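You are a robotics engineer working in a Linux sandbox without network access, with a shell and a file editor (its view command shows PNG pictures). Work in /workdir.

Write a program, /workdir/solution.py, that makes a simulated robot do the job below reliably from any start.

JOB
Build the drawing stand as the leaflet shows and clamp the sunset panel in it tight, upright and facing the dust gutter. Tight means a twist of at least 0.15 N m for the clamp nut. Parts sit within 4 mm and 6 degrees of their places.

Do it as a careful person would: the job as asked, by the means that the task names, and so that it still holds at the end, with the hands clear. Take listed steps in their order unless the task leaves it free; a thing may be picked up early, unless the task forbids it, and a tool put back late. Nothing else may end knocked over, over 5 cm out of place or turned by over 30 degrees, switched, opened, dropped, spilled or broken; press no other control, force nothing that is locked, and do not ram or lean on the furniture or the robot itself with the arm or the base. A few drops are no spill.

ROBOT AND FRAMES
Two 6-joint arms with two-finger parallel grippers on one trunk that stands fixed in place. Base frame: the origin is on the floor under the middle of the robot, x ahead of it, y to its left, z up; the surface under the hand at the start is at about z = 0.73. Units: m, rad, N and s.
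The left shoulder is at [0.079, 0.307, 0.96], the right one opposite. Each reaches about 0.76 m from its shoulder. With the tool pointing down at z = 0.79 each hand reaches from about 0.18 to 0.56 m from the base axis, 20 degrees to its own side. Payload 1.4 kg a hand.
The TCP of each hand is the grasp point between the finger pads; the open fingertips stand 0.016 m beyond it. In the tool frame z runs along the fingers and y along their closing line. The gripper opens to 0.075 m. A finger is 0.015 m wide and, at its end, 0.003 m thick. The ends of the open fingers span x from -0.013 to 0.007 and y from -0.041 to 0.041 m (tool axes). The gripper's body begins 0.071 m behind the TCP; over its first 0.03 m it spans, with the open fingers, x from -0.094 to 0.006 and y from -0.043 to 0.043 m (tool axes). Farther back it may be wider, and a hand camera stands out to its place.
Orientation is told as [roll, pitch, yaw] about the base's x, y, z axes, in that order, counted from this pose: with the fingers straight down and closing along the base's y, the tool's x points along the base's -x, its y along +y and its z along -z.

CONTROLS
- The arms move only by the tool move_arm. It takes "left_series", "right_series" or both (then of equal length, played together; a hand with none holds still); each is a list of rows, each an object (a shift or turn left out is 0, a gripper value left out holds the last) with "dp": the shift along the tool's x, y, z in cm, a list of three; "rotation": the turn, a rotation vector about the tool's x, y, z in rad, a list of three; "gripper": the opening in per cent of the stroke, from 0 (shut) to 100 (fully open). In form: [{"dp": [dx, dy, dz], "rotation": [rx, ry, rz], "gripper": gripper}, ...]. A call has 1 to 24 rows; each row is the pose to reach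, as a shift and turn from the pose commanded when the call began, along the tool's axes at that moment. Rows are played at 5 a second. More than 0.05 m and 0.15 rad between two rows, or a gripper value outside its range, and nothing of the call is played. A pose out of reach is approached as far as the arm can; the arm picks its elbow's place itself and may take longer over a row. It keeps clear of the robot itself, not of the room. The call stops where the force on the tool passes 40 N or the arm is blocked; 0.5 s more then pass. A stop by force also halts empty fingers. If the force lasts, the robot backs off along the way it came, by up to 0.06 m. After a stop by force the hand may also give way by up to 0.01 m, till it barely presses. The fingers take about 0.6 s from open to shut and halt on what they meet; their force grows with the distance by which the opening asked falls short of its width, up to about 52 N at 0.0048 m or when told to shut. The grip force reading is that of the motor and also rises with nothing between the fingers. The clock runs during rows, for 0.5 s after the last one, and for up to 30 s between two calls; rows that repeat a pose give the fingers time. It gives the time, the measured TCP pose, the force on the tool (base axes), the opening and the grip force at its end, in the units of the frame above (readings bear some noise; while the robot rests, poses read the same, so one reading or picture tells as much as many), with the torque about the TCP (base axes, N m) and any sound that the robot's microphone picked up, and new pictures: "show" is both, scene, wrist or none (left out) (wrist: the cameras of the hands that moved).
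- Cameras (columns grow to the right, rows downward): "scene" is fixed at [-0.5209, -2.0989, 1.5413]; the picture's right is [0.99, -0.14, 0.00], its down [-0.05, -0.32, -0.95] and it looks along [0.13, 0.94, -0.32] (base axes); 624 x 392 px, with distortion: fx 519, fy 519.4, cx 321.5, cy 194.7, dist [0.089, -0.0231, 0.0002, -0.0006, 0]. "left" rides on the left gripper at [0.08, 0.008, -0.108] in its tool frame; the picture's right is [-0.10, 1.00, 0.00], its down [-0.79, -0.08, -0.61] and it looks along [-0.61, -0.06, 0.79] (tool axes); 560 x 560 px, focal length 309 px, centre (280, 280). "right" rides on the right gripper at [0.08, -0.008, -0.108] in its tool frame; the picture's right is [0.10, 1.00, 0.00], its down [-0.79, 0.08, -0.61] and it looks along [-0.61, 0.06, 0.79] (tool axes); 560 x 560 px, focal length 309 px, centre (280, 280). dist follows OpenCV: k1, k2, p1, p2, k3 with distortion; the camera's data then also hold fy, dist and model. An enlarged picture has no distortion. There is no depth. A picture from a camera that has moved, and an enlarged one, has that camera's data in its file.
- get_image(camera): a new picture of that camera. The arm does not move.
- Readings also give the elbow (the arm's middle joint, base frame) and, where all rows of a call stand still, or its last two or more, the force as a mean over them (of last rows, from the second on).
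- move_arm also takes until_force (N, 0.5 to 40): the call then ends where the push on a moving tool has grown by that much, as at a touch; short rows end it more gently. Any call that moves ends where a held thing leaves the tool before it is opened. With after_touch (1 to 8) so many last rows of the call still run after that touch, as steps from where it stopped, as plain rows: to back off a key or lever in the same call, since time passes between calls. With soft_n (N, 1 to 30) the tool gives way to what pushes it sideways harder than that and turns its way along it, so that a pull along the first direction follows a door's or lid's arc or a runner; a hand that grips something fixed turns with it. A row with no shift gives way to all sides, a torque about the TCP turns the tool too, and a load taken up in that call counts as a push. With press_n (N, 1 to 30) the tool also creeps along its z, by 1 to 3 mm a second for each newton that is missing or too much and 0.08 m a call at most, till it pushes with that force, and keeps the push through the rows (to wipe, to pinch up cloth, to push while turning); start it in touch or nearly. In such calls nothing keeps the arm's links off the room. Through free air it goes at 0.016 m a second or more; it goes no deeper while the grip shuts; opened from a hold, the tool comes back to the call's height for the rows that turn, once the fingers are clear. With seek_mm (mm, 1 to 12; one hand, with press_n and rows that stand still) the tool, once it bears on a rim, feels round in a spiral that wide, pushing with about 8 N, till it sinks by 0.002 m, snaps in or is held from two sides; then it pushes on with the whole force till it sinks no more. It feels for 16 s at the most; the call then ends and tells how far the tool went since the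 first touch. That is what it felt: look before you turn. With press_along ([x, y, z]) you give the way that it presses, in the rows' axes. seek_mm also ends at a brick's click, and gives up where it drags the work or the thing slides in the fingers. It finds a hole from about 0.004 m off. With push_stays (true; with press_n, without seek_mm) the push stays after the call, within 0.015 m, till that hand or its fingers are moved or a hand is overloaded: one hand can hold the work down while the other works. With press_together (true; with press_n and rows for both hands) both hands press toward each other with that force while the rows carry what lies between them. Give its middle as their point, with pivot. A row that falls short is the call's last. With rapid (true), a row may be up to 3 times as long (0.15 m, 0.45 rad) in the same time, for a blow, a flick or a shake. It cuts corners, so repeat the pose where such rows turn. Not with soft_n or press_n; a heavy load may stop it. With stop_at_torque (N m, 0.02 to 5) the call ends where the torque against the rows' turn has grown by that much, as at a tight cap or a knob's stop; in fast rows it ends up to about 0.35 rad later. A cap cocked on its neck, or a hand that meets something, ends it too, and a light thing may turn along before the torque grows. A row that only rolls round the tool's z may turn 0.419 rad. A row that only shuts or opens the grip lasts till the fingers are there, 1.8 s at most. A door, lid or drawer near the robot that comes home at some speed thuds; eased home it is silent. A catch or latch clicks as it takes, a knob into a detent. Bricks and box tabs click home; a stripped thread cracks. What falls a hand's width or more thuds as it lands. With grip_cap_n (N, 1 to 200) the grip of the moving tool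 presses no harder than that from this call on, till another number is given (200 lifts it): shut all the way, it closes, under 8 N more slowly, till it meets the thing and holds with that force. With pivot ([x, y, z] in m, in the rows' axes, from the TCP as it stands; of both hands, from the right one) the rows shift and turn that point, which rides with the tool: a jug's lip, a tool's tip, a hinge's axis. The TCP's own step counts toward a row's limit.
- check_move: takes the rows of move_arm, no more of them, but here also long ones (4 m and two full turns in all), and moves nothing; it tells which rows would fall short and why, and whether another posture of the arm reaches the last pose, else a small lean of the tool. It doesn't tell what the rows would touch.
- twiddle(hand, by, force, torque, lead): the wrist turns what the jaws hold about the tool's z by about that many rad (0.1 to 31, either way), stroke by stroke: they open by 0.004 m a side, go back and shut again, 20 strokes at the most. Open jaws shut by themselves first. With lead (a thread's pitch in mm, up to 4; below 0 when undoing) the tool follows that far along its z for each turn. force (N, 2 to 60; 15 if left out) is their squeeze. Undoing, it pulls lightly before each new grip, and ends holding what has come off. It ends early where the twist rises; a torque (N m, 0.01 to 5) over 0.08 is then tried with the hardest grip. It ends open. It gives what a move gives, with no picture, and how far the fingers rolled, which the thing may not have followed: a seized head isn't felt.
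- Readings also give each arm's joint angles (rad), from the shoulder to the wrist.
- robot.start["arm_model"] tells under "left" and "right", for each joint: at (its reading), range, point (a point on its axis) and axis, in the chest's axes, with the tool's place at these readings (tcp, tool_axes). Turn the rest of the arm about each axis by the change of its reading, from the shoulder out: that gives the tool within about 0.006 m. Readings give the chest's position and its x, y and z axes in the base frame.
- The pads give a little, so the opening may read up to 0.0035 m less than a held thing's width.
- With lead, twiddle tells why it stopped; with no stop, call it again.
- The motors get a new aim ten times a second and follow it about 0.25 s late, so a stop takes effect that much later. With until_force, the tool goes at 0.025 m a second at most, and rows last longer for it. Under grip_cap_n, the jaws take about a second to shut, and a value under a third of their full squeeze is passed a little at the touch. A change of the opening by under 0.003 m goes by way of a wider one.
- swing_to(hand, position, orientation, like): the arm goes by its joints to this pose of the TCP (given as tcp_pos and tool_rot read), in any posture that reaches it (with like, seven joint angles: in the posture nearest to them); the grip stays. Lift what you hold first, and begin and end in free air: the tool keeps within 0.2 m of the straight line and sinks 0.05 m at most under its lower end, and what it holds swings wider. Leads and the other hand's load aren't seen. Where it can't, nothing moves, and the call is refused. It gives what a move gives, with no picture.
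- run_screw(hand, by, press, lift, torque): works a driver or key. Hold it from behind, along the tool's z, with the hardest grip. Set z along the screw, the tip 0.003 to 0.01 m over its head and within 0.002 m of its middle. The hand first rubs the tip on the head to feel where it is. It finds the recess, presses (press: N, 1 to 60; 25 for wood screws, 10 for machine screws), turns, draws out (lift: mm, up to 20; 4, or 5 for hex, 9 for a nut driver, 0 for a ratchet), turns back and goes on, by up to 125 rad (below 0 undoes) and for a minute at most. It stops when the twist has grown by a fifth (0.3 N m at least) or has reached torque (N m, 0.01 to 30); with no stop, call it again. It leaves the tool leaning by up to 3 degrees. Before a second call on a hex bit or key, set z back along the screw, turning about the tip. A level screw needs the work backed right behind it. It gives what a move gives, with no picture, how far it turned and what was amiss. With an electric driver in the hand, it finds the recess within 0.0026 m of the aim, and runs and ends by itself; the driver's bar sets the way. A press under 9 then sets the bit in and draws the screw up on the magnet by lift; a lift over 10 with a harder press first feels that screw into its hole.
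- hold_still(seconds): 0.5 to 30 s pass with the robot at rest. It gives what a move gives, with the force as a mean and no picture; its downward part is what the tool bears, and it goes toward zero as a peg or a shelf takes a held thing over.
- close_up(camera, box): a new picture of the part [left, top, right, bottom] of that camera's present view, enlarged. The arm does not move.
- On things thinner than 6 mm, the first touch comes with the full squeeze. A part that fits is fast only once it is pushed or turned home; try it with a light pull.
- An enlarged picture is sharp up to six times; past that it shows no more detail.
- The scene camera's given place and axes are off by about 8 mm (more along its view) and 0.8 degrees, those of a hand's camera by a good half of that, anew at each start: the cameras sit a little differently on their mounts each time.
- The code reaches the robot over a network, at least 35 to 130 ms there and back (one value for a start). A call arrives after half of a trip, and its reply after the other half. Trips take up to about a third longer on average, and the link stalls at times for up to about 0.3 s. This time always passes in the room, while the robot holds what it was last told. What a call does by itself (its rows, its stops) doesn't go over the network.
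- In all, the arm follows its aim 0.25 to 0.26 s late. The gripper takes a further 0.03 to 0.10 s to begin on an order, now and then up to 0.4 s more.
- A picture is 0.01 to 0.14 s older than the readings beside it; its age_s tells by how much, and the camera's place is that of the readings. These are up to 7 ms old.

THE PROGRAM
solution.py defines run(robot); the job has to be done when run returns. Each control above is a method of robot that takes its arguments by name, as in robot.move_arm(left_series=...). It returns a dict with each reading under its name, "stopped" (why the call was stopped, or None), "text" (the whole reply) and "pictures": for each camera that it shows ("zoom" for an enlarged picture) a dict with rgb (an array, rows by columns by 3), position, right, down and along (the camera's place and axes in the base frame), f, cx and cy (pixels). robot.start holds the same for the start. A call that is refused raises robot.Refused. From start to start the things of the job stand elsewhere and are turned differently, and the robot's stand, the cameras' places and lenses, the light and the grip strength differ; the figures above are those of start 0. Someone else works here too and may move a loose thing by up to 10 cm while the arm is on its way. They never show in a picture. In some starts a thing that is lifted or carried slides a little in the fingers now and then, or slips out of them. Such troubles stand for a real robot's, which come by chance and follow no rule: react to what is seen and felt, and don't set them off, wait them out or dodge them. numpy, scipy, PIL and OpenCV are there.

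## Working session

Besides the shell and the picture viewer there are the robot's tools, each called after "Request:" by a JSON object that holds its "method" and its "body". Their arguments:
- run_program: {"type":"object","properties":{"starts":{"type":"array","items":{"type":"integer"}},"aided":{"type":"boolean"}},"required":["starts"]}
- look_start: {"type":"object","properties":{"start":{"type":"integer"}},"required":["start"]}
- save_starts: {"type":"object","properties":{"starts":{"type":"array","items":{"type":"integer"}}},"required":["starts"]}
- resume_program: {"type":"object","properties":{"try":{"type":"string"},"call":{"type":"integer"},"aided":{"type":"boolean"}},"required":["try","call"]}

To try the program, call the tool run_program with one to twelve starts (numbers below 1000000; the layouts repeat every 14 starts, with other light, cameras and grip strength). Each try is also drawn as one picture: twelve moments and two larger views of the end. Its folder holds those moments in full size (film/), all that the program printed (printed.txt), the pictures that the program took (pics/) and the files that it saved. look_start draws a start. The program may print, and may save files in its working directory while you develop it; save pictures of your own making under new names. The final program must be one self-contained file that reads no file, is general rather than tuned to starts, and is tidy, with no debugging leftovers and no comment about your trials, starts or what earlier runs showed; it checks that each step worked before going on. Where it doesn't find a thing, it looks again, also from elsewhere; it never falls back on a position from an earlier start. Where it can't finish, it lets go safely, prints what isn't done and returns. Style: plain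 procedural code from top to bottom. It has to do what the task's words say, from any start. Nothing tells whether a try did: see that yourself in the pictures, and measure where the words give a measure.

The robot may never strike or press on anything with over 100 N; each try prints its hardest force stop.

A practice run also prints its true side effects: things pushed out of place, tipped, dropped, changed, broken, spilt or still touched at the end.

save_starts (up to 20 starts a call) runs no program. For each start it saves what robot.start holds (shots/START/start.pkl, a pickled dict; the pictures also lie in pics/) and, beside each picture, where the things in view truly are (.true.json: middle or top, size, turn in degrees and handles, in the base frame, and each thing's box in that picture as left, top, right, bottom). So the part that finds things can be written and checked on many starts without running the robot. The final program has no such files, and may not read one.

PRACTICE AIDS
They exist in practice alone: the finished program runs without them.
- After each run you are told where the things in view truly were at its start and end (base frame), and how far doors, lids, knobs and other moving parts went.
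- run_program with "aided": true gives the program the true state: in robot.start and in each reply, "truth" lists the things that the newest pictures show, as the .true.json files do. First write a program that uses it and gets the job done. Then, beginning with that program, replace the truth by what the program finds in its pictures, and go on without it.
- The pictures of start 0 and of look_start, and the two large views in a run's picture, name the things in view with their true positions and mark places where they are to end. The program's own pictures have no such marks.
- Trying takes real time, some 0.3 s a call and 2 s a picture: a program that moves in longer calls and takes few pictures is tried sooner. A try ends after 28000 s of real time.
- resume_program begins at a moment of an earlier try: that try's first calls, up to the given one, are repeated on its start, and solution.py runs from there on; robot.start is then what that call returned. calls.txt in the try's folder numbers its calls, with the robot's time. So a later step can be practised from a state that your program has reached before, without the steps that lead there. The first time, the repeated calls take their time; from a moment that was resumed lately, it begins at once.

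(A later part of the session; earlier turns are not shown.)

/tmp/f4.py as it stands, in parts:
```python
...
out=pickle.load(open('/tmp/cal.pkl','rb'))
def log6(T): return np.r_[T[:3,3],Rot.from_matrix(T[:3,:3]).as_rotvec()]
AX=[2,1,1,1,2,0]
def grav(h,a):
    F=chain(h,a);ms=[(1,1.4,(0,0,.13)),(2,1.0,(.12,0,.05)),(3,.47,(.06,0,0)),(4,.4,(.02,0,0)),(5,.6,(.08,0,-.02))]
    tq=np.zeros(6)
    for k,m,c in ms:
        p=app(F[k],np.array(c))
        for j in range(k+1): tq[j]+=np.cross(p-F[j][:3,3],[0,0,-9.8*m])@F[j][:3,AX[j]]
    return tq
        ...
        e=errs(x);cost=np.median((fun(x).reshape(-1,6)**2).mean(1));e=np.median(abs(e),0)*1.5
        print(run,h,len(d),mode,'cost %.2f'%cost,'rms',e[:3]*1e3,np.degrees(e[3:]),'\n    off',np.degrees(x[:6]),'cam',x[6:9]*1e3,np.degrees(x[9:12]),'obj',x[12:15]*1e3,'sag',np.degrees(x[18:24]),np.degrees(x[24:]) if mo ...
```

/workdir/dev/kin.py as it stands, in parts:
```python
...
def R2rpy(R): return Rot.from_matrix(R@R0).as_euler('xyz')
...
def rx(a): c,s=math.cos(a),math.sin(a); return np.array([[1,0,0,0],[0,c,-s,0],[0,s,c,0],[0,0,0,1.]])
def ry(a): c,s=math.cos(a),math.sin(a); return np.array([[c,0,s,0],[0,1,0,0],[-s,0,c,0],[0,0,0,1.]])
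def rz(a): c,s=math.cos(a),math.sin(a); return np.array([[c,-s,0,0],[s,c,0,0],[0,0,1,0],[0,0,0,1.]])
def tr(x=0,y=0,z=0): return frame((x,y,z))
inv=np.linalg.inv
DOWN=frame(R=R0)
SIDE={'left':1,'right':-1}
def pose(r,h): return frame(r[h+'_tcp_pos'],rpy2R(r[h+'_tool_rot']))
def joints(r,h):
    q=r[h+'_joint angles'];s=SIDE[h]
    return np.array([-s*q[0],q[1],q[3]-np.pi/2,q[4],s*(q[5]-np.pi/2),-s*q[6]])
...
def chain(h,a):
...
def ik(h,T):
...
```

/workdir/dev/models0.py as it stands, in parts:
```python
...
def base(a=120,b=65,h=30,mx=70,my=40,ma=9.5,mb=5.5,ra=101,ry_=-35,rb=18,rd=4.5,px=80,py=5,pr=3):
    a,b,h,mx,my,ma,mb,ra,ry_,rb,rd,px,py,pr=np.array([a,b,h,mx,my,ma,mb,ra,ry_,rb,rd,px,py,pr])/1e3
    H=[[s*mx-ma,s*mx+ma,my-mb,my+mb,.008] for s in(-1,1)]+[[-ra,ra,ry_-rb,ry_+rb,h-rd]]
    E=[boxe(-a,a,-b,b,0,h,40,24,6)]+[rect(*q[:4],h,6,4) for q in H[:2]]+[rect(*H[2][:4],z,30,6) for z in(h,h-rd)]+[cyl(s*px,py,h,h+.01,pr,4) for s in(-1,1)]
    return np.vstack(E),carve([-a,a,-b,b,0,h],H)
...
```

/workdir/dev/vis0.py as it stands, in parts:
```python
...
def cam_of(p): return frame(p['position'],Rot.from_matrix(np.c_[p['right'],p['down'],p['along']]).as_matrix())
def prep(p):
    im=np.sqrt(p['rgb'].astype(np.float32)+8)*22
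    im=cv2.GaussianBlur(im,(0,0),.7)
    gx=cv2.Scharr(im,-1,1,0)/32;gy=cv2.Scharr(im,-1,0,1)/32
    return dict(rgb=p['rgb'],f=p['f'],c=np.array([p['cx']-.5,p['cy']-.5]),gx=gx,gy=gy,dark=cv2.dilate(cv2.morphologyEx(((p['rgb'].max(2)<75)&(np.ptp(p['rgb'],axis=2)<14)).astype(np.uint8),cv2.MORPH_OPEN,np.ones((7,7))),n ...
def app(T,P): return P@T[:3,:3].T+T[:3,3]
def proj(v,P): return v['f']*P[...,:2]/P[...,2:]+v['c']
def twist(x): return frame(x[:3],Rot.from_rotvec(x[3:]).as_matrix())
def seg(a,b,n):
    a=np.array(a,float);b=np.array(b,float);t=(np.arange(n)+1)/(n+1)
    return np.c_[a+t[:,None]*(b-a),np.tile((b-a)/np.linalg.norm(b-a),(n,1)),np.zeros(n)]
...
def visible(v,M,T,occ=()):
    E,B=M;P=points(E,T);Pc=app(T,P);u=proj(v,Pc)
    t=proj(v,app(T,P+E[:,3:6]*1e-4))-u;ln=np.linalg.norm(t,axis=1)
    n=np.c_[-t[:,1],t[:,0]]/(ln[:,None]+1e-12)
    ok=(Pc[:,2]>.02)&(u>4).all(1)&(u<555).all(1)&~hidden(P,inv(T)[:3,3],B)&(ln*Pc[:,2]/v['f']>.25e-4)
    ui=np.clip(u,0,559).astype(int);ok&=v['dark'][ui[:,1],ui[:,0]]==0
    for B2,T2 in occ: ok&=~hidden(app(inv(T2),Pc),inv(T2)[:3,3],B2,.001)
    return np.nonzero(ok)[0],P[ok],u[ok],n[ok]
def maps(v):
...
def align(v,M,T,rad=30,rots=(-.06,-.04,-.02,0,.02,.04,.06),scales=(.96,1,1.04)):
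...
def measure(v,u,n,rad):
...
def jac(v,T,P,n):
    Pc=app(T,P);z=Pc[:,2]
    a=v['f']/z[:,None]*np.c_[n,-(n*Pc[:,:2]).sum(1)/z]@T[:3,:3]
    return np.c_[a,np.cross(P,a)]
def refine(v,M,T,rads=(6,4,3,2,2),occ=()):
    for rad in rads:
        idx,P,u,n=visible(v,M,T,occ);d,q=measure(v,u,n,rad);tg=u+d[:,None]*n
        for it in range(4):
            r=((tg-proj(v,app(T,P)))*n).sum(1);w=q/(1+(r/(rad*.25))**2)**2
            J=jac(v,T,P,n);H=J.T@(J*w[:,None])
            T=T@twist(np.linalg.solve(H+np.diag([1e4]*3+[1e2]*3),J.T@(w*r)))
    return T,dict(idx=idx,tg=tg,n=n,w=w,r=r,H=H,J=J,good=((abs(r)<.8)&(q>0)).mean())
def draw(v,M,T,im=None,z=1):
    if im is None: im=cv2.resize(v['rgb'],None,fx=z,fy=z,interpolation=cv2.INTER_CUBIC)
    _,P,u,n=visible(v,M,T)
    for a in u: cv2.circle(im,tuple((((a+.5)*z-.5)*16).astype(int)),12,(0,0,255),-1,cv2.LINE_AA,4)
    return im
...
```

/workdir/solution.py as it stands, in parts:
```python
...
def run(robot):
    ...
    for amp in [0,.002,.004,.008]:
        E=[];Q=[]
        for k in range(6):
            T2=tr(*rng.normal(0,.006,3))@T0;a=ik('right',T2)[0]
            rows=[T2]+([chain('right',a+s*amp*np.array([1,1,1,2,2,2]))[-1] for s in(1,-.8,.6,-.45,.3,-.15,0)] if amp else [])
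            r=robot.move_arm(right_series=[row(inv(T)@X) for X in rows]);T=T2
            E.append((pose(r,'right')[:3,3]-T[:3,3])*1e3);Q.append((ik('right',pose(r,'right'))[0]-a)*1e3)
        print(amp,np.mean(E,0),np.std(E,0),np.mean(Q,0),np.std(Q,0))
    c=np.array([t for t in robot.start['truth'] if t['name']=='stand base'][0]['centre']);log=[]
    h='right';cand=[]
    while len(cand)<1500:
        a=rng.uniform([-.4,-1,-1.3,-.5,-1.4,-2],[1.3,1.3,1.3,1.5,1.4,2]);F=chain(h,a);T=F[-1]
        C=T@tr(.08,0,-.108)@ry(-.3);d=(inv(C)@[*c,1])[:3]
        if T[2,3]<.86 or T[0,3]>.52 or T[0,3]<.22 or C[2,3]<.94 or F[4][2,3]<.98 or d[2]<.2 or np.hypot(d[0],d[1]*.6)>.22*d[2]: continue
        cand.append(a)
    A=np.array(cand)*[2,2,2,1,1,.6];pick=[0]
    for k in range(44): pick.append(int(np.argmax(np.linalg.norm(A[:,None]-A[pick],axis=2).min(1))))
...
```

```bash
cd /workdir; cat > /tmp/f5.py <<'E'
import sys;sys.path.insert(0,'dev')
from models0 import *
np.set_printoptions(precision=2,suppress=True,linewidth=170)
exec('def log6'+open('/tmp/f4.py').read().split('def log6')[1].split('for run')[0])
M=base();run=int(sys.argv[1]);h='right'
S,log=pickle.load(open(f'runs/009_start{run}/log.pkl','rb'))
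t={t['name']:t for t in S['truth']}['stand base'];W=tr(*t['centre'])@rz(np.radians(t['yaw']))@tr(0,0,-t['size'][2]/2)
V=[prep(l[2]) for l in log];A=[ik(h,pose(l[1],h))[0] for l in log];G=[grav(h,a) for a in A];MT=inv(pose(log[0][1],h))@cam_of(log[0][2])
FR=[]
for l,a in zip(log,A):
    F=chain(h,a);FR.append(np.array([np.cross(F[-1][:3,3]-F[j][:3,3],l[1][h+'_force'])@F[j][:3,AX[j]]+np.array(l[1][h+'_moment'])@F[j][:3,AX[j]] for j in range(6)]))
N=54
def cam(x,i): a=A[i];return tr(.06,-.3,.9)@twist(x[30:36])@tr(-.06,.3,-.9)@chain(h,a+x[:6]+x[18:24]*G[i]+x[24:30]*a+x[36:42]*np.tanh(G[i]/.05)+x[42:48]*a*a+x[48:54]*np.sign(FR[i]))[-1]@MT@twist(x[6:12])
def solve(D,on,x):
    sg=np.r_[[.05]*6,[.005]*3,[.01]*3,[.0005]*3,[.0002]*2,.005,np.repeat(np.maximum(on,1e-7),6)]
    L={i:np.linalg.cholesky(inv(inv(H)*.5+np.diag([4e-4]*3+[2e-3]*3)**2)).T for i,(T,H) in D.items()}
    errs=lambda x:np.array([log6(inv(T)@inv(cam(x,i))@W@twist(x[12:18])) for i,(T,H) in D.items()])
    fun=lambda x:np.concatenate([l@e for l,e in zip(L.values(),errs(x))])
    for it in range(3):
        r0=fun(x);J=np.array([(fun(x+1e-6*np.eye(N)[k])-r0)/1e-6 if sg[k]>1e-6 else 0*r0 for k in range(N)]).T;dx=0*x
        for k in range(8):
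            rr=r0+J@dx;w=np.repeat(1/(1+(rr.reshape(-1,6)**2).mean(1)/4),6) if it or k else 1+0*rr
            dx=-np.linalg.solve(J.T@(w[:,None]*J)+np.diag(1/sg**2),J.T@(w*r0)+x/sg**2)
        x=x+dx
    e=np.median(abs(errs(x)),0)*1.5
    print(len(D),on,'cost %.2f'%np.median((fun(x).reshape(-1,6)**2).mean(1)),e[:3]*1e3,np.degrees(e[3:]),'off',np.degrees(x[:6]),'cam',x[6:9]*1e3,np.degrees(x[9:12]))
    for k,o in enumerate(on):
        if o: print('      ',k,np.degrees(x[18+6*k:24+6*k]))
    return x
x=np.zeros(N)
for ps in range(2):
    D={}
    for i,v in enumerate(V):
        T=inv(cam(x,i))@W
        T=align(v,M,T,60,(-.05,0,.05),(1,)) if ps==0 else align(v,M,T,12,(-.02,0,.02),(1,))
        T,f=refine(v,M,T,(10,8,6,4,3,2,2) if ps==0 else (5,3,2,2));del v['maps']
        if f['good']>.75: D[i]=T,f['H']
    x=solve(D,[0]*6,x)
for on in([.02,0,0,0,0,0],[.02,.02,0,0,0,0],[.02,0,.02,0,0,0],[.02,0,0,.02,0,.01],[.02,.02,0,0,.01,0]): solve(D,on,x)
E
export OMP_NUM_THREADS=1; python3 /tmp/f5.py 2 > /tmp/o2 2>&1 & python3 /tmp/f5.py 12 > /tmp/o12 2>&1; wait; cat /tmp/o2 /tmp/o12
```

```text
25 [0, 0, 0, 0, 0, 0] cost 7.38 [1.91 1.37 2.9 ] [0.48 0.66 0.16] off [-2.5   1.03 -0.65  5.67  1.29  0.54] cam [ 6.03 -0.44 10.53] [ 0.06 -0.12 -0.29]
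29 [0, 0, 0, 0, 0, 0] cost 7.54 [2.33 1.48 2.88] [0.58 0.47 0.19] off [-2.41  0.93 -0.69  5.78  1.16  0.47] cam [ 6.07 -0.24 10.38] [ 0.05 -0.14 -0.31]
29 [0.02, 0, 0, 0, 0, 0] cost 8.26 [1.84 2.28 2.3 ] [0.31 0.59 0.22] off [-2.23  1.61 -0.91  5.43  0.97  0.47] cam [ 5.83 -0.46 10.49] [ 0.02 -0.14 -0.3 ]
       0 [ 0.   -0.05 -0.01  0.21 -0.51 -0.45]
29 [0.02, 0.02, 0, 0, 0, 0] cost 6.01 [2.08 2.09 1.32] [0.32 0.52 0.17] off [-2.28  2.7  -1.84  6.98  0.87  0.57] cam [ 5.42 -2.   12.26] [-0.07 -0.11 -0.26]
       0 [ 0.   -0.28  0.05 -0.04 -1.14  0.04]
       1 [ 0.18  1.62 -0.07 -0.65 -0.29  0.  ]
29 [0.02, 0, 0.02, 0, 0, 0] cost 2.36 [1.01 0.67 1.26] [0.36 0.21 0.21] off [0.24 0.35 0.74 5.27 1.11 1.05] cam [5.64 2.34 5.26] [-0.01 -0.11 -0.24]
       0 [ 0.    0.05 -0.01  0.47  0.63 -0.53]
       2 [ 1.63 -0.32 -0.06  0.02 -0.97  0.04]
29 [0.02, 0, 0, 0.02, 0, 0.01] cost 4.87 [1.58 1.4  1.1 ] [0.42 0.75 0.2 ] off [-2.3   1.35 -0.74  5.45  1.05  0.52] cam [ 5.4  -0.55 10.83] [ 0.03 -0.11 -0.26]
       0 [ 0.   -0.06  0.02  0.34 -0.72 -0.43]
       3 [ 0.    0.17 -0.12 -0.21  0.09 -0.  ]
       5 [ 0.08  0.02  0.13 -0.15 -0.01  0.05]
29 [0.02, 0.02, 0, 0, 0.01, 0] cost 4.75 [1.44 1.78 1.31] [0.34 0.56 0.17] off [-2.35  3.04 -2.52  7.    1.04  0.58] cam [ 5.6  -2.49 12.58] [-0.05 -0.1  -0.26]
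       0 [ 0.   -0.34  0.18 -0.05 -0.85  0.09]
       1 [-0.1   2.03 -0.11 -0.83 -0.05 -0.01]
       4 [ 0.35 -0.15 -0.01  0.14 -0.35  0.  ]
41 [0, 0, 0, 0, 0, 0] cost 4.90 [1.51 1.77 0.95] [0.57 0.3  0.13] off [-1.9  -0.09  0.4   2.76  1.19  3.43] cam [-3.02  0.68  1.89] [0.25 0.03 0.3 ]
43 [0, 0, 0, 0, 0, 0] cost 5.04 [1.47 1.69 0.76] [0.61 0.31 0.12] off [-1.9  -0.1   0.46  2.72  1.19  3.46] cam [-2.98  0.69  1.66] [0.24 0.03 0.3 ]
43 [0.02, 0, 0, 0, 0, 0] cost 3.28 [1.09 1.27 0.91] [0.6  0.26 0.16] off [-1.83 -0.1   0.41  2.47  1.09  3.49] cam [-2.98  0.72  1.89] [0.24 0.04 0.31]
       0 [ 0.    0.01 -0.01  0.36 -0.55 -0.61]
43 [0.02, 0.02, 0, 0, 0, 0] cost 3.31 [1.03 1.41 0.82] [0.56 0.25 0.16] off [-1.85 -0.37  0.35  2.75  1.08  3.49] cam [-2.96  0.53  2.12] [0.29 0.03 0.31]
       0 [ 0.    0.05 -0.04  0.36  0.15 -0.42]
       1 [ 0.05 -0.2   0.07 -0.06  0.31  0.01]
43 [0.02, 0, 0.02, 0, 0, 0] cost 1.13 [0.6  0.9  0.58] [0.19 0.24 0.1 ] off [-0.04  0.26  0.51  2.44  1.15  3.74] cam [-2.91  1.79  0.39] [0.32 0.04 0.32]
       0 [ 0.    0.03  0.03  0.44  0.49 -0.7 ]
       2 [ 0.84 -0.38  0.01 -0.17 -0.99 -0.01]
43 [0.02, 0, 0, 0.02, 0, 0.01] cost 2.95 [0.92 1.4  1.05] [0.57 0.23 0.15] off [-1.81 -0.14  0.06  2.49  1.08  3.49] cam [-3.01  0.68  1.96] [0.24 0.04 0.32]
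       0 [ 0.    0.    0.05  0.31 -0.49  0.48]
       3 [ 0.    0.13  0.01  0.04 -0.03 -0.1 ]
       5 [-0.   -0.01 -0.01  0.04 -0.03  0.08]
43 [0.02, 0.02, 0, 0, 0.01, 0] cost 2.69 [0.87 1.15 0.91] [0.63 0.24 0.16] off [-1.93 -0.14 -0.1   2.73  1.14  3.42] cam [-2.98  0.38  2.27] [0.31 0.04 0.3 ]
       0 [ 0.    0.01  0.06  0.39  0.36 -0.4 ]
       1 [-0.2   0.24  0.14 -0.13  0.42  0.01]
       4 [ 0.31 -0.12 -0.06  0.07 -0.11  0.02]
```

```bash
cd /workdir; python3 - <<'E'
s=open('/tmp/f5.py').read()
s=s.replace("x=solve(D,[0]*6,x)","x=solve(D,[.01,0,.02,0,0,0],x)").replace("range(2):\n    D={}","range(3):\n    D={}").replace("f['good']>.75","f['good']>.7")
s=s[:s.index("for on in(")]+"pickle.dump((W,D,A,G,FR,MT,S),open(f'/tmp/d{run}.pkl','wb'))\n"
open('/tmp/f5b.py','w').write(s)
E
export OMP_NUM_THREADS=1; python3 /tmp/f5b.py 2 > /tmp/o2 2>&1 & python3 /tmp/f5b.py 12 > /tmp/o12 2>&1; wait
cat > /tmp/f6.py <<'E'
import sys;sys.path.insert(0,'dev')
from models0 import *
np.set_printoptions(precision=1,suppress=True,linewidth=170)
def log6(T): return np.r_[T[:3,3],Rot.from_matrix(T[:3,:3]).as_rotvec()]
run=int(sys.argv[1]);h='right'
W,D,A,G,FR,MT,S=pickle.load(open(f'/tmp/d{run}.pkl','rb'))
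names=['sag','base','pre','len','play','scale','about_tcp'];N=18+6*len(names);B=tr(.06,-.3,.9)
def tool(x,a,g,fr):
    p=dict(zip(names,x[18:].reshape(-1,6)))
    a=ik(h,B@twist(p['pre'])@inv(B)@chain(h,a)[-1])[0]
    a=a+x[:6]+p['sag']*g+p['play']*np.sign(fr)+p['scale']*a;l=p['len']
    T=B@twist(p['base'])@inv(B)@tr(.06,-.3,.96)@rz(a[0])@tr(.02+l[0],l[1])@ry(a[1])@tr(0,0,.264+l[2])@ry(a[2])@tr(.245+l[3],0,.06)@ry(a[3])@tr(.074+l[4])@rz(a[4])@tr(0,l[5])@rx(a[5])@tr(.1663,0,-.044)@ry(np.pi/2)
    return tr(*T[:3,3])@twist(p['about_tcp'])@tr(*-T[:3,3])@T
def cam(x,i): return tool(x,A[i],G[i],FR[i])@MT@twist(x[6:12])
def solve(on,x):
    sg=np.r_[[.05]*6,[.005]*3,[.01]*3,[.0005]*3,[.0002]*2,.005,np.repeat([.02 if n in on else 1e-7 for n in names],6)]
    L={i:np.linalg.cholesky(inv(inv(H)*.5+np.diag([4e-4]*3+[2e-3]*3)**2)).T for i,(T,H) in D.items()}
    errs=lambda x:np.array([log6(inv(T)@inv(cam(x,i))@W@twist(x[12:18])) for i,(T,H) in D.items()])
    fun=lambda x:np.concatenate([l@e for l,e in zip(L.values(),errs(x))])
    for it in range(3):
        r0=fun(x);J=np.array([(fun(x+1e-6*np.eye(N)[k])-r0)/1e-6 if sg[k]>1e-6 else 0*r0 for k in range(N)]).T;dx=0*x
        for k in range(8):
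            rr=r0+J@dx;w=np.repeat(1/(1+(rr.reshape(-1,6)**2).mean(1)/4),6) if it or k else 1+0*rr
            dx=-np.linalg.solve(J.T@(w[:,None]*J)+np.diag(1/sg**2),J.T@(w*r0)+x/sg**2)
        x=x+dx
    e=np.median(abs(errs(x)),0)*1.5
    print(len(D),on,'cost %.2f'%np.median((fun(x).reshape(-1,6)**2).mean(1)),e[:3]*1e3,e[3:]*1e3,'off',x[:6]*1e3,'cam',x[6:12]*1e3,'start err',(tool(x,joints(S,h),G[0],0)[:3,3]-pose(S,h)[:3,3])*1e3)
    print('     ',*[x[18+6*k:24+6*k]*1e3 for k,n in enumerate(names) if n in on])
    return x
x=np.zeros(N)
for on in(['base'],['pre'],['about_tcp'],['sag','pre'],['sag','about_tcp'],['sag','base','len'],['sag','pre','play']): solve(on,x)
E
python3 /tmp/f6.py 2 > /tmp/o2 2>&1 & python3 /tmp/f6.py 12 > /tmp/o12 2>&1; wait; cat /tmp/o2 /tmp/o12
```

```text
40 ['base'] cost 3.13 [1.5 1.  1.3] [6.9 4.8 4.3] off [ 2.2 12.3  6.9 96.6 21.2 16.9] cam [ 6.1  2.7  4.7 -0.9 -2.4 -4.9] start err [  2.7 -11.7   2.3]
      [ 27.2  -6.1  -1.2  -4.6 -13.7   0.4]
40 ['pre'] cost 3.75 [2.1 1.1 1.3] [6.5 4.3 3.3] off [-0.4 25.3  6.9 97.5 15.7 19.3] cam [ 6.2  3.1  4.2 -0.8 -2.2 -4.7] start err [  1.5 -11.1   2.5]
      [ 26.5  -4.8  -0.8   0.1 -26.   -0.1]
40 ['about_tcp'] cost 3.85 [1.6 1.1 1.3] [7.7 5.2 4.6] off [  0.4   8.8   4.3 101.2  21.5  14.3] cam [ 6.1  2.7  5.  -0.5 -3.  -5.4] start err [  3.3 -12.7   2.8]
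      [26.6 -5.7 -0.2 -1.7 -7.3  0.1]
40 ['sag', 'pre'] cost 2.41 [1.3 1.  1.1] [6.6 3.6 2. ] off [ 1.9 21.5 10.5 92.5 14.  18.6] cam [ 6.   2.1  5.5  0.4 -2.1 -4.6] start err [  2.3 -10.7   4.3]
      [ 0.   0.5 -0.1  9.1 10.4 -5.8] [ 28.2  -4.8   0.5   3.9 -27.7   0.3]
40 ['sag', 'about_tcp'] cost 3.27 [1.1 1.  1.1] [8.8 4.5 3.3] off [ 0.3  0.4 12.3 98.5 19.7 13.9] cam [ 6.1  2.1  5.8  0.6 -2.7 -5.2] start err [  2.6 -12.4   4.5]
      [  0.    0.7  -0.9   9.   11.7 -16.5] [27.1 -5.2  1.3  2.7 -8.5  0.8]
40 ['sag', 'base', 'len'] cost 2.49 [1.3 1.1 1.1] [7.6 4.1 3.9] off [ 2.5  5.6 13.7 93.3 21.5 16.7] cam [ 6.   2.1  5.7  0.7 -2.2 -4.7] start err [  1.8 -11.5   3.9]
      [  0.    0.9  -0.3   8.8  14.  -17.3] [ 27.2  -5.4  -0.6   0.7 -19.3   0.4] [ 0.8  0.4 -0.2  0.2  0.1 -1.2]
40 ['sag', 'pre', 'play'] cost 1.77 [1.2 1.1 1.4] [6.6 3.  2.6] off [ 3.1 21.  11.2 92.9 14.  17.8] cam [ 6.   2.2  5.5  0.5 -2.  -4.5] start err [  2.7 -11.2   3.9]
      [  0.    0.5  -0.2   8.4   8.5 -10.6] [ 28.8  -5.5   0.2   3.4 -27.    0.5] [ 1.   0.6  0.6 -0.5 -0.2 -0.5]
44 ['base'] cost 1.57 [1.  1.  0.7] [3.9 3.6 2.3] off [-0.5 10.6  8.2 46.7 20.4 65.6] cam [-2.9  2.7 -1.   4.6  0.6  5.6] start err [ 6.1  7.6 -1.1]
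      [ 14.9  -6.7  -1.4  -4.7 -16.   -0.1]
44 ['pre'] cost 1.62 [0.7 0.8 0.9] [4.3 3.3 2.2] off [ 2.2 12.2  9.9 46.7 18.2 66.1] cam [-2.8  3.  -0.9  4.9  0.4  5.4] start err [ 6.7  6.3 -1.7]
      [ 15.8  -8.3  -1.6  -3.9 -19.5   0.4]
44 ['about_tcp'] cost 2.57 [1.  1.2 0.8] [7.5 4.4 2.5] off [-3.6  4.   5.4 53.6 22.2 64.9] cam [-3.   2.7 -1.1  4.1 -0.1  5.6] start err [ 6.4  8.2 -1.2]
      [ 14.6  -6.2  -0.5  -2.5 -12.1   2.2]
44 ['sag', 'pre'] cost 0.91 [0.6 0.8 0.5] [3.1 3.8 2.1] off [-2.7  6.2  9.1 43.  18.3 65.4] cam [-2.8  2.   0.5  6.2  0.4  5.3] start err [ 4.   8.2 -0.5]
      [  0.    0.7   0.7   7.9  10.  -12.7] [ 14.4  -5.9  -0.   -1.8 -21.   -0.4]
44 ['sag', 'about_tcp'] cost 1.65 [0.7 1.  1.1] [5.6 3.7 1.7] off [-3.4 -4.2  8.3 50.7 21.2 64.8] cam [-3.   1.9  0.1  5.2  0.1  5.4] start err [6.1 9.2 0.7]
      [ 0.   0.7  0.1  8.   8.6 -9.9] [ 14.7  -6.2   1.1  -0.7 -12.4   2.1]
44 ['sag', 'base', 'len'] cost 1.13 [0.5 0.9 0.4] [3.2 3.8 1.7] off [-0.7  4.4  7.9 43.7 20.6 65.4] cam [-2.8  1.6  0.8  6.   0.4  5.4] start err [5.5 7.1 0.3]
      [  0.    0.7   0.7   7.7  10.4 -14.5] [ 14.2  -6.8  -0.2  -2.5 -18.7  -0.1] [ 0.8  0.3 -0.2  0.2 -0.8 -0.6]
44 ['sag', 'pre', 'play'] cost 0.92 [0.6 0.8 0.5] [3.2 3.6 2. ] off [-2.6  6.3  8.9 43.1 18.3 65.5] cam [-2.8  2.1  0.5  6.1  0.4  5.3] start err [ 4.1  8.2 -0.5]
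      [  0.    0.7   0.8   7.6  10.  -12.2] [ 14.5  -5.9  -0.   -1.9 -21.   -0.4] [-0.   0.   0.  -0.3  0.   0.1]
```

```bash
cd /workdir; cat > /tmp/f7.py <<'E'
import sys,inspect;sys.path.insert(0,'dev')
from models0 import *
np.set_printoptions(precision=1,suppress=True,linewidth=170)
def fing(w,t0=3,t1=6,t2=18,tx=6,tz=15.8,bx=-5,by=0,cx=-50,cy=2,x0=7,x1=7.5,x2=9,d0=0,d1=1):
    t0,t1,t2,tx,tz,bx,by,cx,cy,x0,x1,x2,d0,d1=np.array([t0,t1,t2,tx,tz,bx,by,cx,cy,x0,x1,x2,d0,d1])/1e3
    E=[]
    for s in(-1,1):
        E+=[seg((x0,s*(w+t0),.014),(x1,s*(w+t1),-.004),12),seg((x1,s*(w+t1),-.004),(x2,s*(w+t2),-.04),14),seg((tx,s*(w+.0005),tz),(tx,s*(w+.0025),tz),3)]
        E+=[seg((bx,s*(w+by),.012),(cx,s*(w+cy),-.03),14)]
    return np.vstack(E),[[1,2,1,2,1,2]]
D={k:float(p.default) for k,p in list(inspect.signature(fing).parameters.items())[1:]};K=[k for k in D]
groups=[]
S,log=pickle.load(open('runs/008_start1/log.pkl','rb'))
groups.append([inv(cam_of(log[7][2]))@pose(log[7][1],'right'),[(prep(l[2]),l[1]['right_grip_width']/2) for l in log[11:7:-1]]])
print([l[1]['right_grip_width'] for l in log[6:12]])
for s in range(14):
    d=pickle.load(open(f'shots/{s}/start.pkl','rb'))
    for h in SIDE: groups.append([inv(cam_of(d['pictures'][h]))@pose(d,h),[(prep(d['pictures'][h]),.0375)]])
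for g in groups:
    for v,w in g[1]: v['dark']*=0
    g.append(g[0]);v,w=g[1][0];M=fing(w);mp=maps(v);best=-1
    for d in np.random.default_rng(0).normal(0,.004,(1500,3)):
        T=g[2]@tr(*d);_,P,u,n=visible(v,M,T);k=np.round(np.arctan2(n[:,1],n[:,0])/np.pi*12).astype(int)%12
        sc=mp[k,(u[:,1]+.5).astype(int),(u[:,0]+.5).astype(int)].mean()
        if sc>best:best=sc;g[0]=T
    del v['maps']
def log6(T): return np.r_[T[:3,3],Rot.from_matrix(T[:3,:3]).as_rotvec()]
PR=np.diag(np.array([.005]*3+[.006]*3)**-2.)
for it in range(24):
    A=np.eye(len(K))*.5;b=np.zeros(len(K));rad=8 if it<8 else 4 if it<16 else 2.5;gs=[]
    for g in groups:
        T=g[0];Js=[];Jd=[];rs=[];ws=[]
        for v,w in g[1]:
            M=fing(w,**D);idx,P,u,n=visible(v,M,T);r,q=measure(v,u,n,rad);ws.append(q/(1+(r/(rad*.4))**2)**2);rs.append(r);Js.append(jac(v,T,P,n))
            Jd.append(np.array([((proj(v,app(T,fing(w,**{**D,k:D[k]+.01})[0][idx,:3]))-u)*n).sum(1)/.01 for k in K]).T)
        J=np.vstack(Js);Jd=np.vstack(Jd);r=np.concatenate(rs);w=np.concatenate(ws)[:,None];H=J.T@(w*J)+PR*.3
        dx=np.linalg.solve(H,J.T@(w[:,0]*r)-.3*PR@log6(inv(g[2])@T));g[0]=T@twist(dx);r=r-J@dx
        Jr=Jd-J@np.linalg.solve(H,J.T@(w*Jd));A+=Jr.T@(w*Jr);b+=Jr.T@(w[:,0]*r);gs.append((abs(r)<.5).mean())
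    if it%2 and it<22:
      for k,x in zip(K,np.linalg.solve(A,b)): D[k]+=x
print(np.round(gs,2).tolist(),{k:round(float(x),2) for k,x in D.items()})
E=np.array([log6(inv(g[2])@g[0]) for g in groups])*1e3;print(E[[0,3,4,5,6,26]],E.mean(0),E.std(0))
print(np.array([log6(g[2]@inv(g[0])) for g in groups])[[0,3,4,5,6,26]]*1e3)
Image.fromarray(np.vstack([draw(v,fing(w,**D),g[0],z=3)[660:1200,240:1500] for g,(v,w) in [(groups[0],groups[0][1][-1]),(groups[1],groups[1][1][0])]])).save('pics/a.png')
E
python3 /tmp/f7.py
```

```text
[0.0, 0.015, 0.03, 0.045, 0.06, 0.075]
[0.92, 0.91, 0.95, 0.98, 0.95, 0.93, 0.94, 0.93, 0.95, 0.97, 0.97, 0.95, 0.93, 0.98, 0.95, 0.94, 0.95, 0.95, 0.94, 0.94, 0.97, 0.94, 0.97, 0.94, 0.98, 0.92, 0.95, 0.94, 0.84] {'t0': 4.39, 't1': 7.44, 't2': 22.23, 'tx': 10.13, 'tz': 20.74, 'bx': -12.05, 'by': -0.04, 'cx': -50.45, 'cy': 2.61, 'x0': 8.68, 'x1': 8.94, 'x2': 9.28, 'd0': 0.0, 'd1': 1.0}
[[  1.   -3.4  -8.9  -1.9   6.3   3.8]
 [ -8.9  -2.4 -12.5  -4.1   1.1   1.2]
 [  0.8  -3.8  -9.2  -3.6   5.7   4.3]
 [ -0.8   2.2 -10.5  -2.3  -1.4   0.6]
 [  1.8  -5.9 -10.6  -2.9   2.9   1.9]
 [ -1.8   1.6  -7.4   3.7  -5.7   2.3]] [-4.2 -0.6 -7.2  0.6  0.3  0.1] [3.3 2.4 4.3 4.4 4.5 3.9]
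[[  3.2  -5.2   7.9  -6.1   0.4  -4.5]
 [  1.8 -15.1   4.3  -1.5  -2.4  -3.4]
 [  3.7  -5.4   8.   -5.3  -0.6  -5.9]
 [ -2.1  -6.7   8.    1.2  -1.6  -2. ]
 [  5.8  -4.9   9.8  -2.6  -1.3  -3.4]
 [ -2.   -5.4   4.7   5.4   4.8   0.7]]
```

View /workdir/pics/a.png

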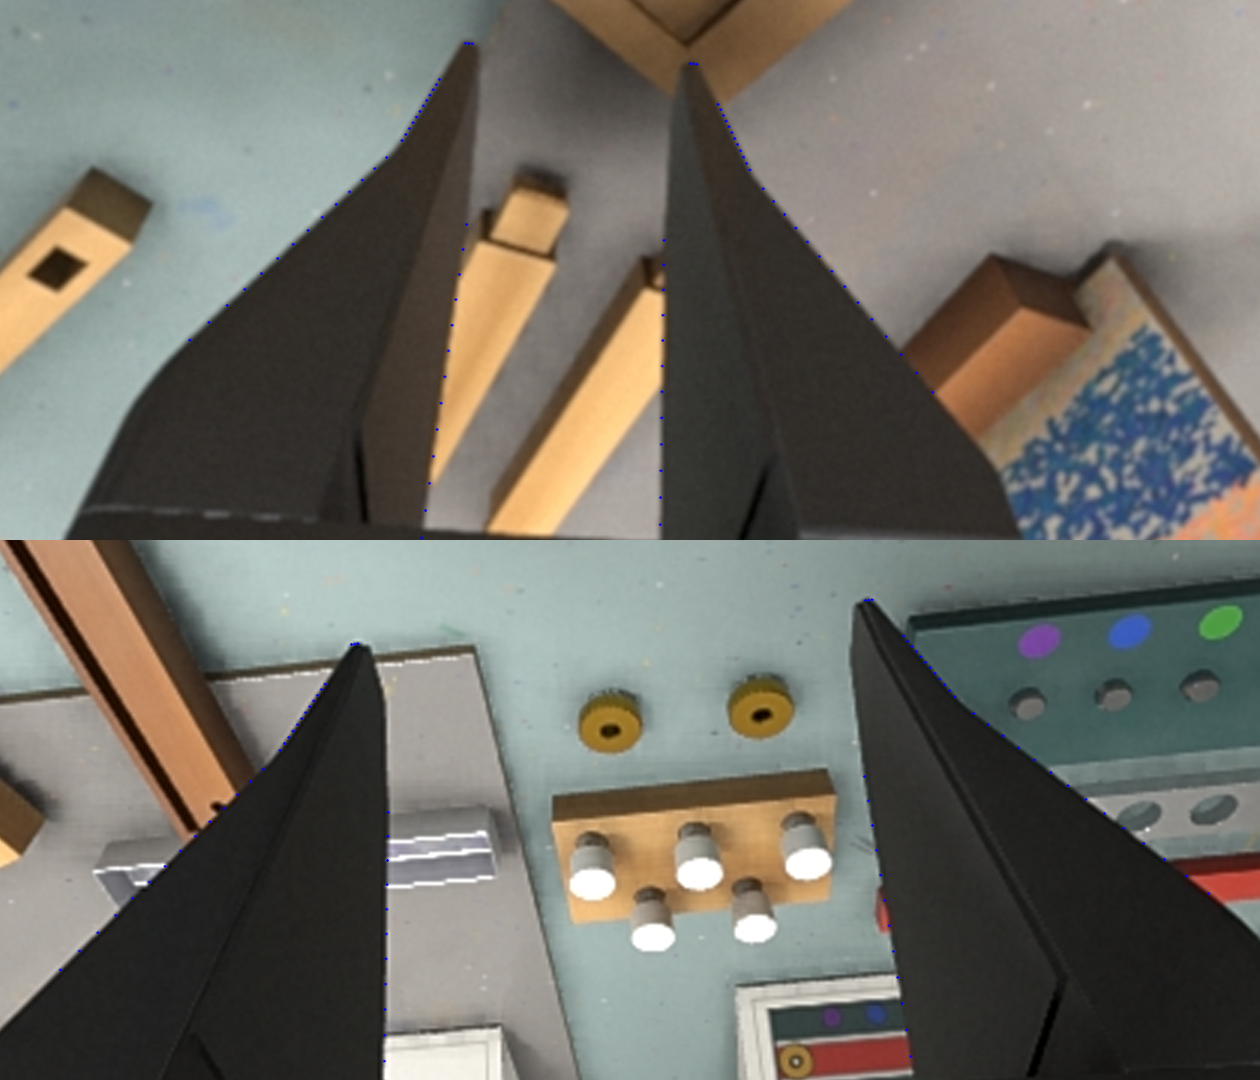

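```bash
cd /workdir
cat dev/kin.py > solution.py; cat >> solution.py <<'E'
def run(robot):
    log=[]
    def swing(h,T):
        return robot.swing_to(hand=h,position=T[:3,3].tolist(),orientation=R2rpy(T[:3,:3]).tolist())
    for h,s in SIDE.items(): swing(h,tr(.3,.36*s,1.02)@DOWN)
    t=time.time()
    for h,s in SIDE.items():
        for x,y,z,yaw,tilt in [(.33,.10,1.08,0,.36),(.33,.10,1.0,0,.1),(.38,.16,1.0,-1.5,.15),(.42,.34,1.0,-1.4,.6),(.38,.42,1.08,0,.42),(.3,.36,1.02,0,0)]:
            swing(h,tr(x,y*s,z)@rz(yaw*s)@ry(-tilt)@DOWN)
            r=robot.hold_still(seconds=.5)
            log.append((h,r,robot.get_image(camera=h)['pictures'][h]))
    print(time.time()-t)
    pickle.dump((robot.start,log),open('log.pkl','wb'))
E
python3 - <<'E'
import sys;sys.path.insert(0,'dev')
from kin import *
for x,y,z,yaw,tilt in [(.33,.10,1.08,0,.36),(.33,.10,1.0,0,.1),(.38,.16,1.0,-1.5,.15),(.42,.34,1.0,-1.4,.6),(.38,.42,1.08,0,.42),(.3,.36,1.02,0,0)]: print(ik('left',tr(x,y,z)@rz(yaw)@ry(-tilt)@DOWN)[1])
E
```

```text
0.0712897877770775
0.15862006546667695
0.14591074164911566
0.01572792942458867
0.20467857343056894
0.05768206386901542
```

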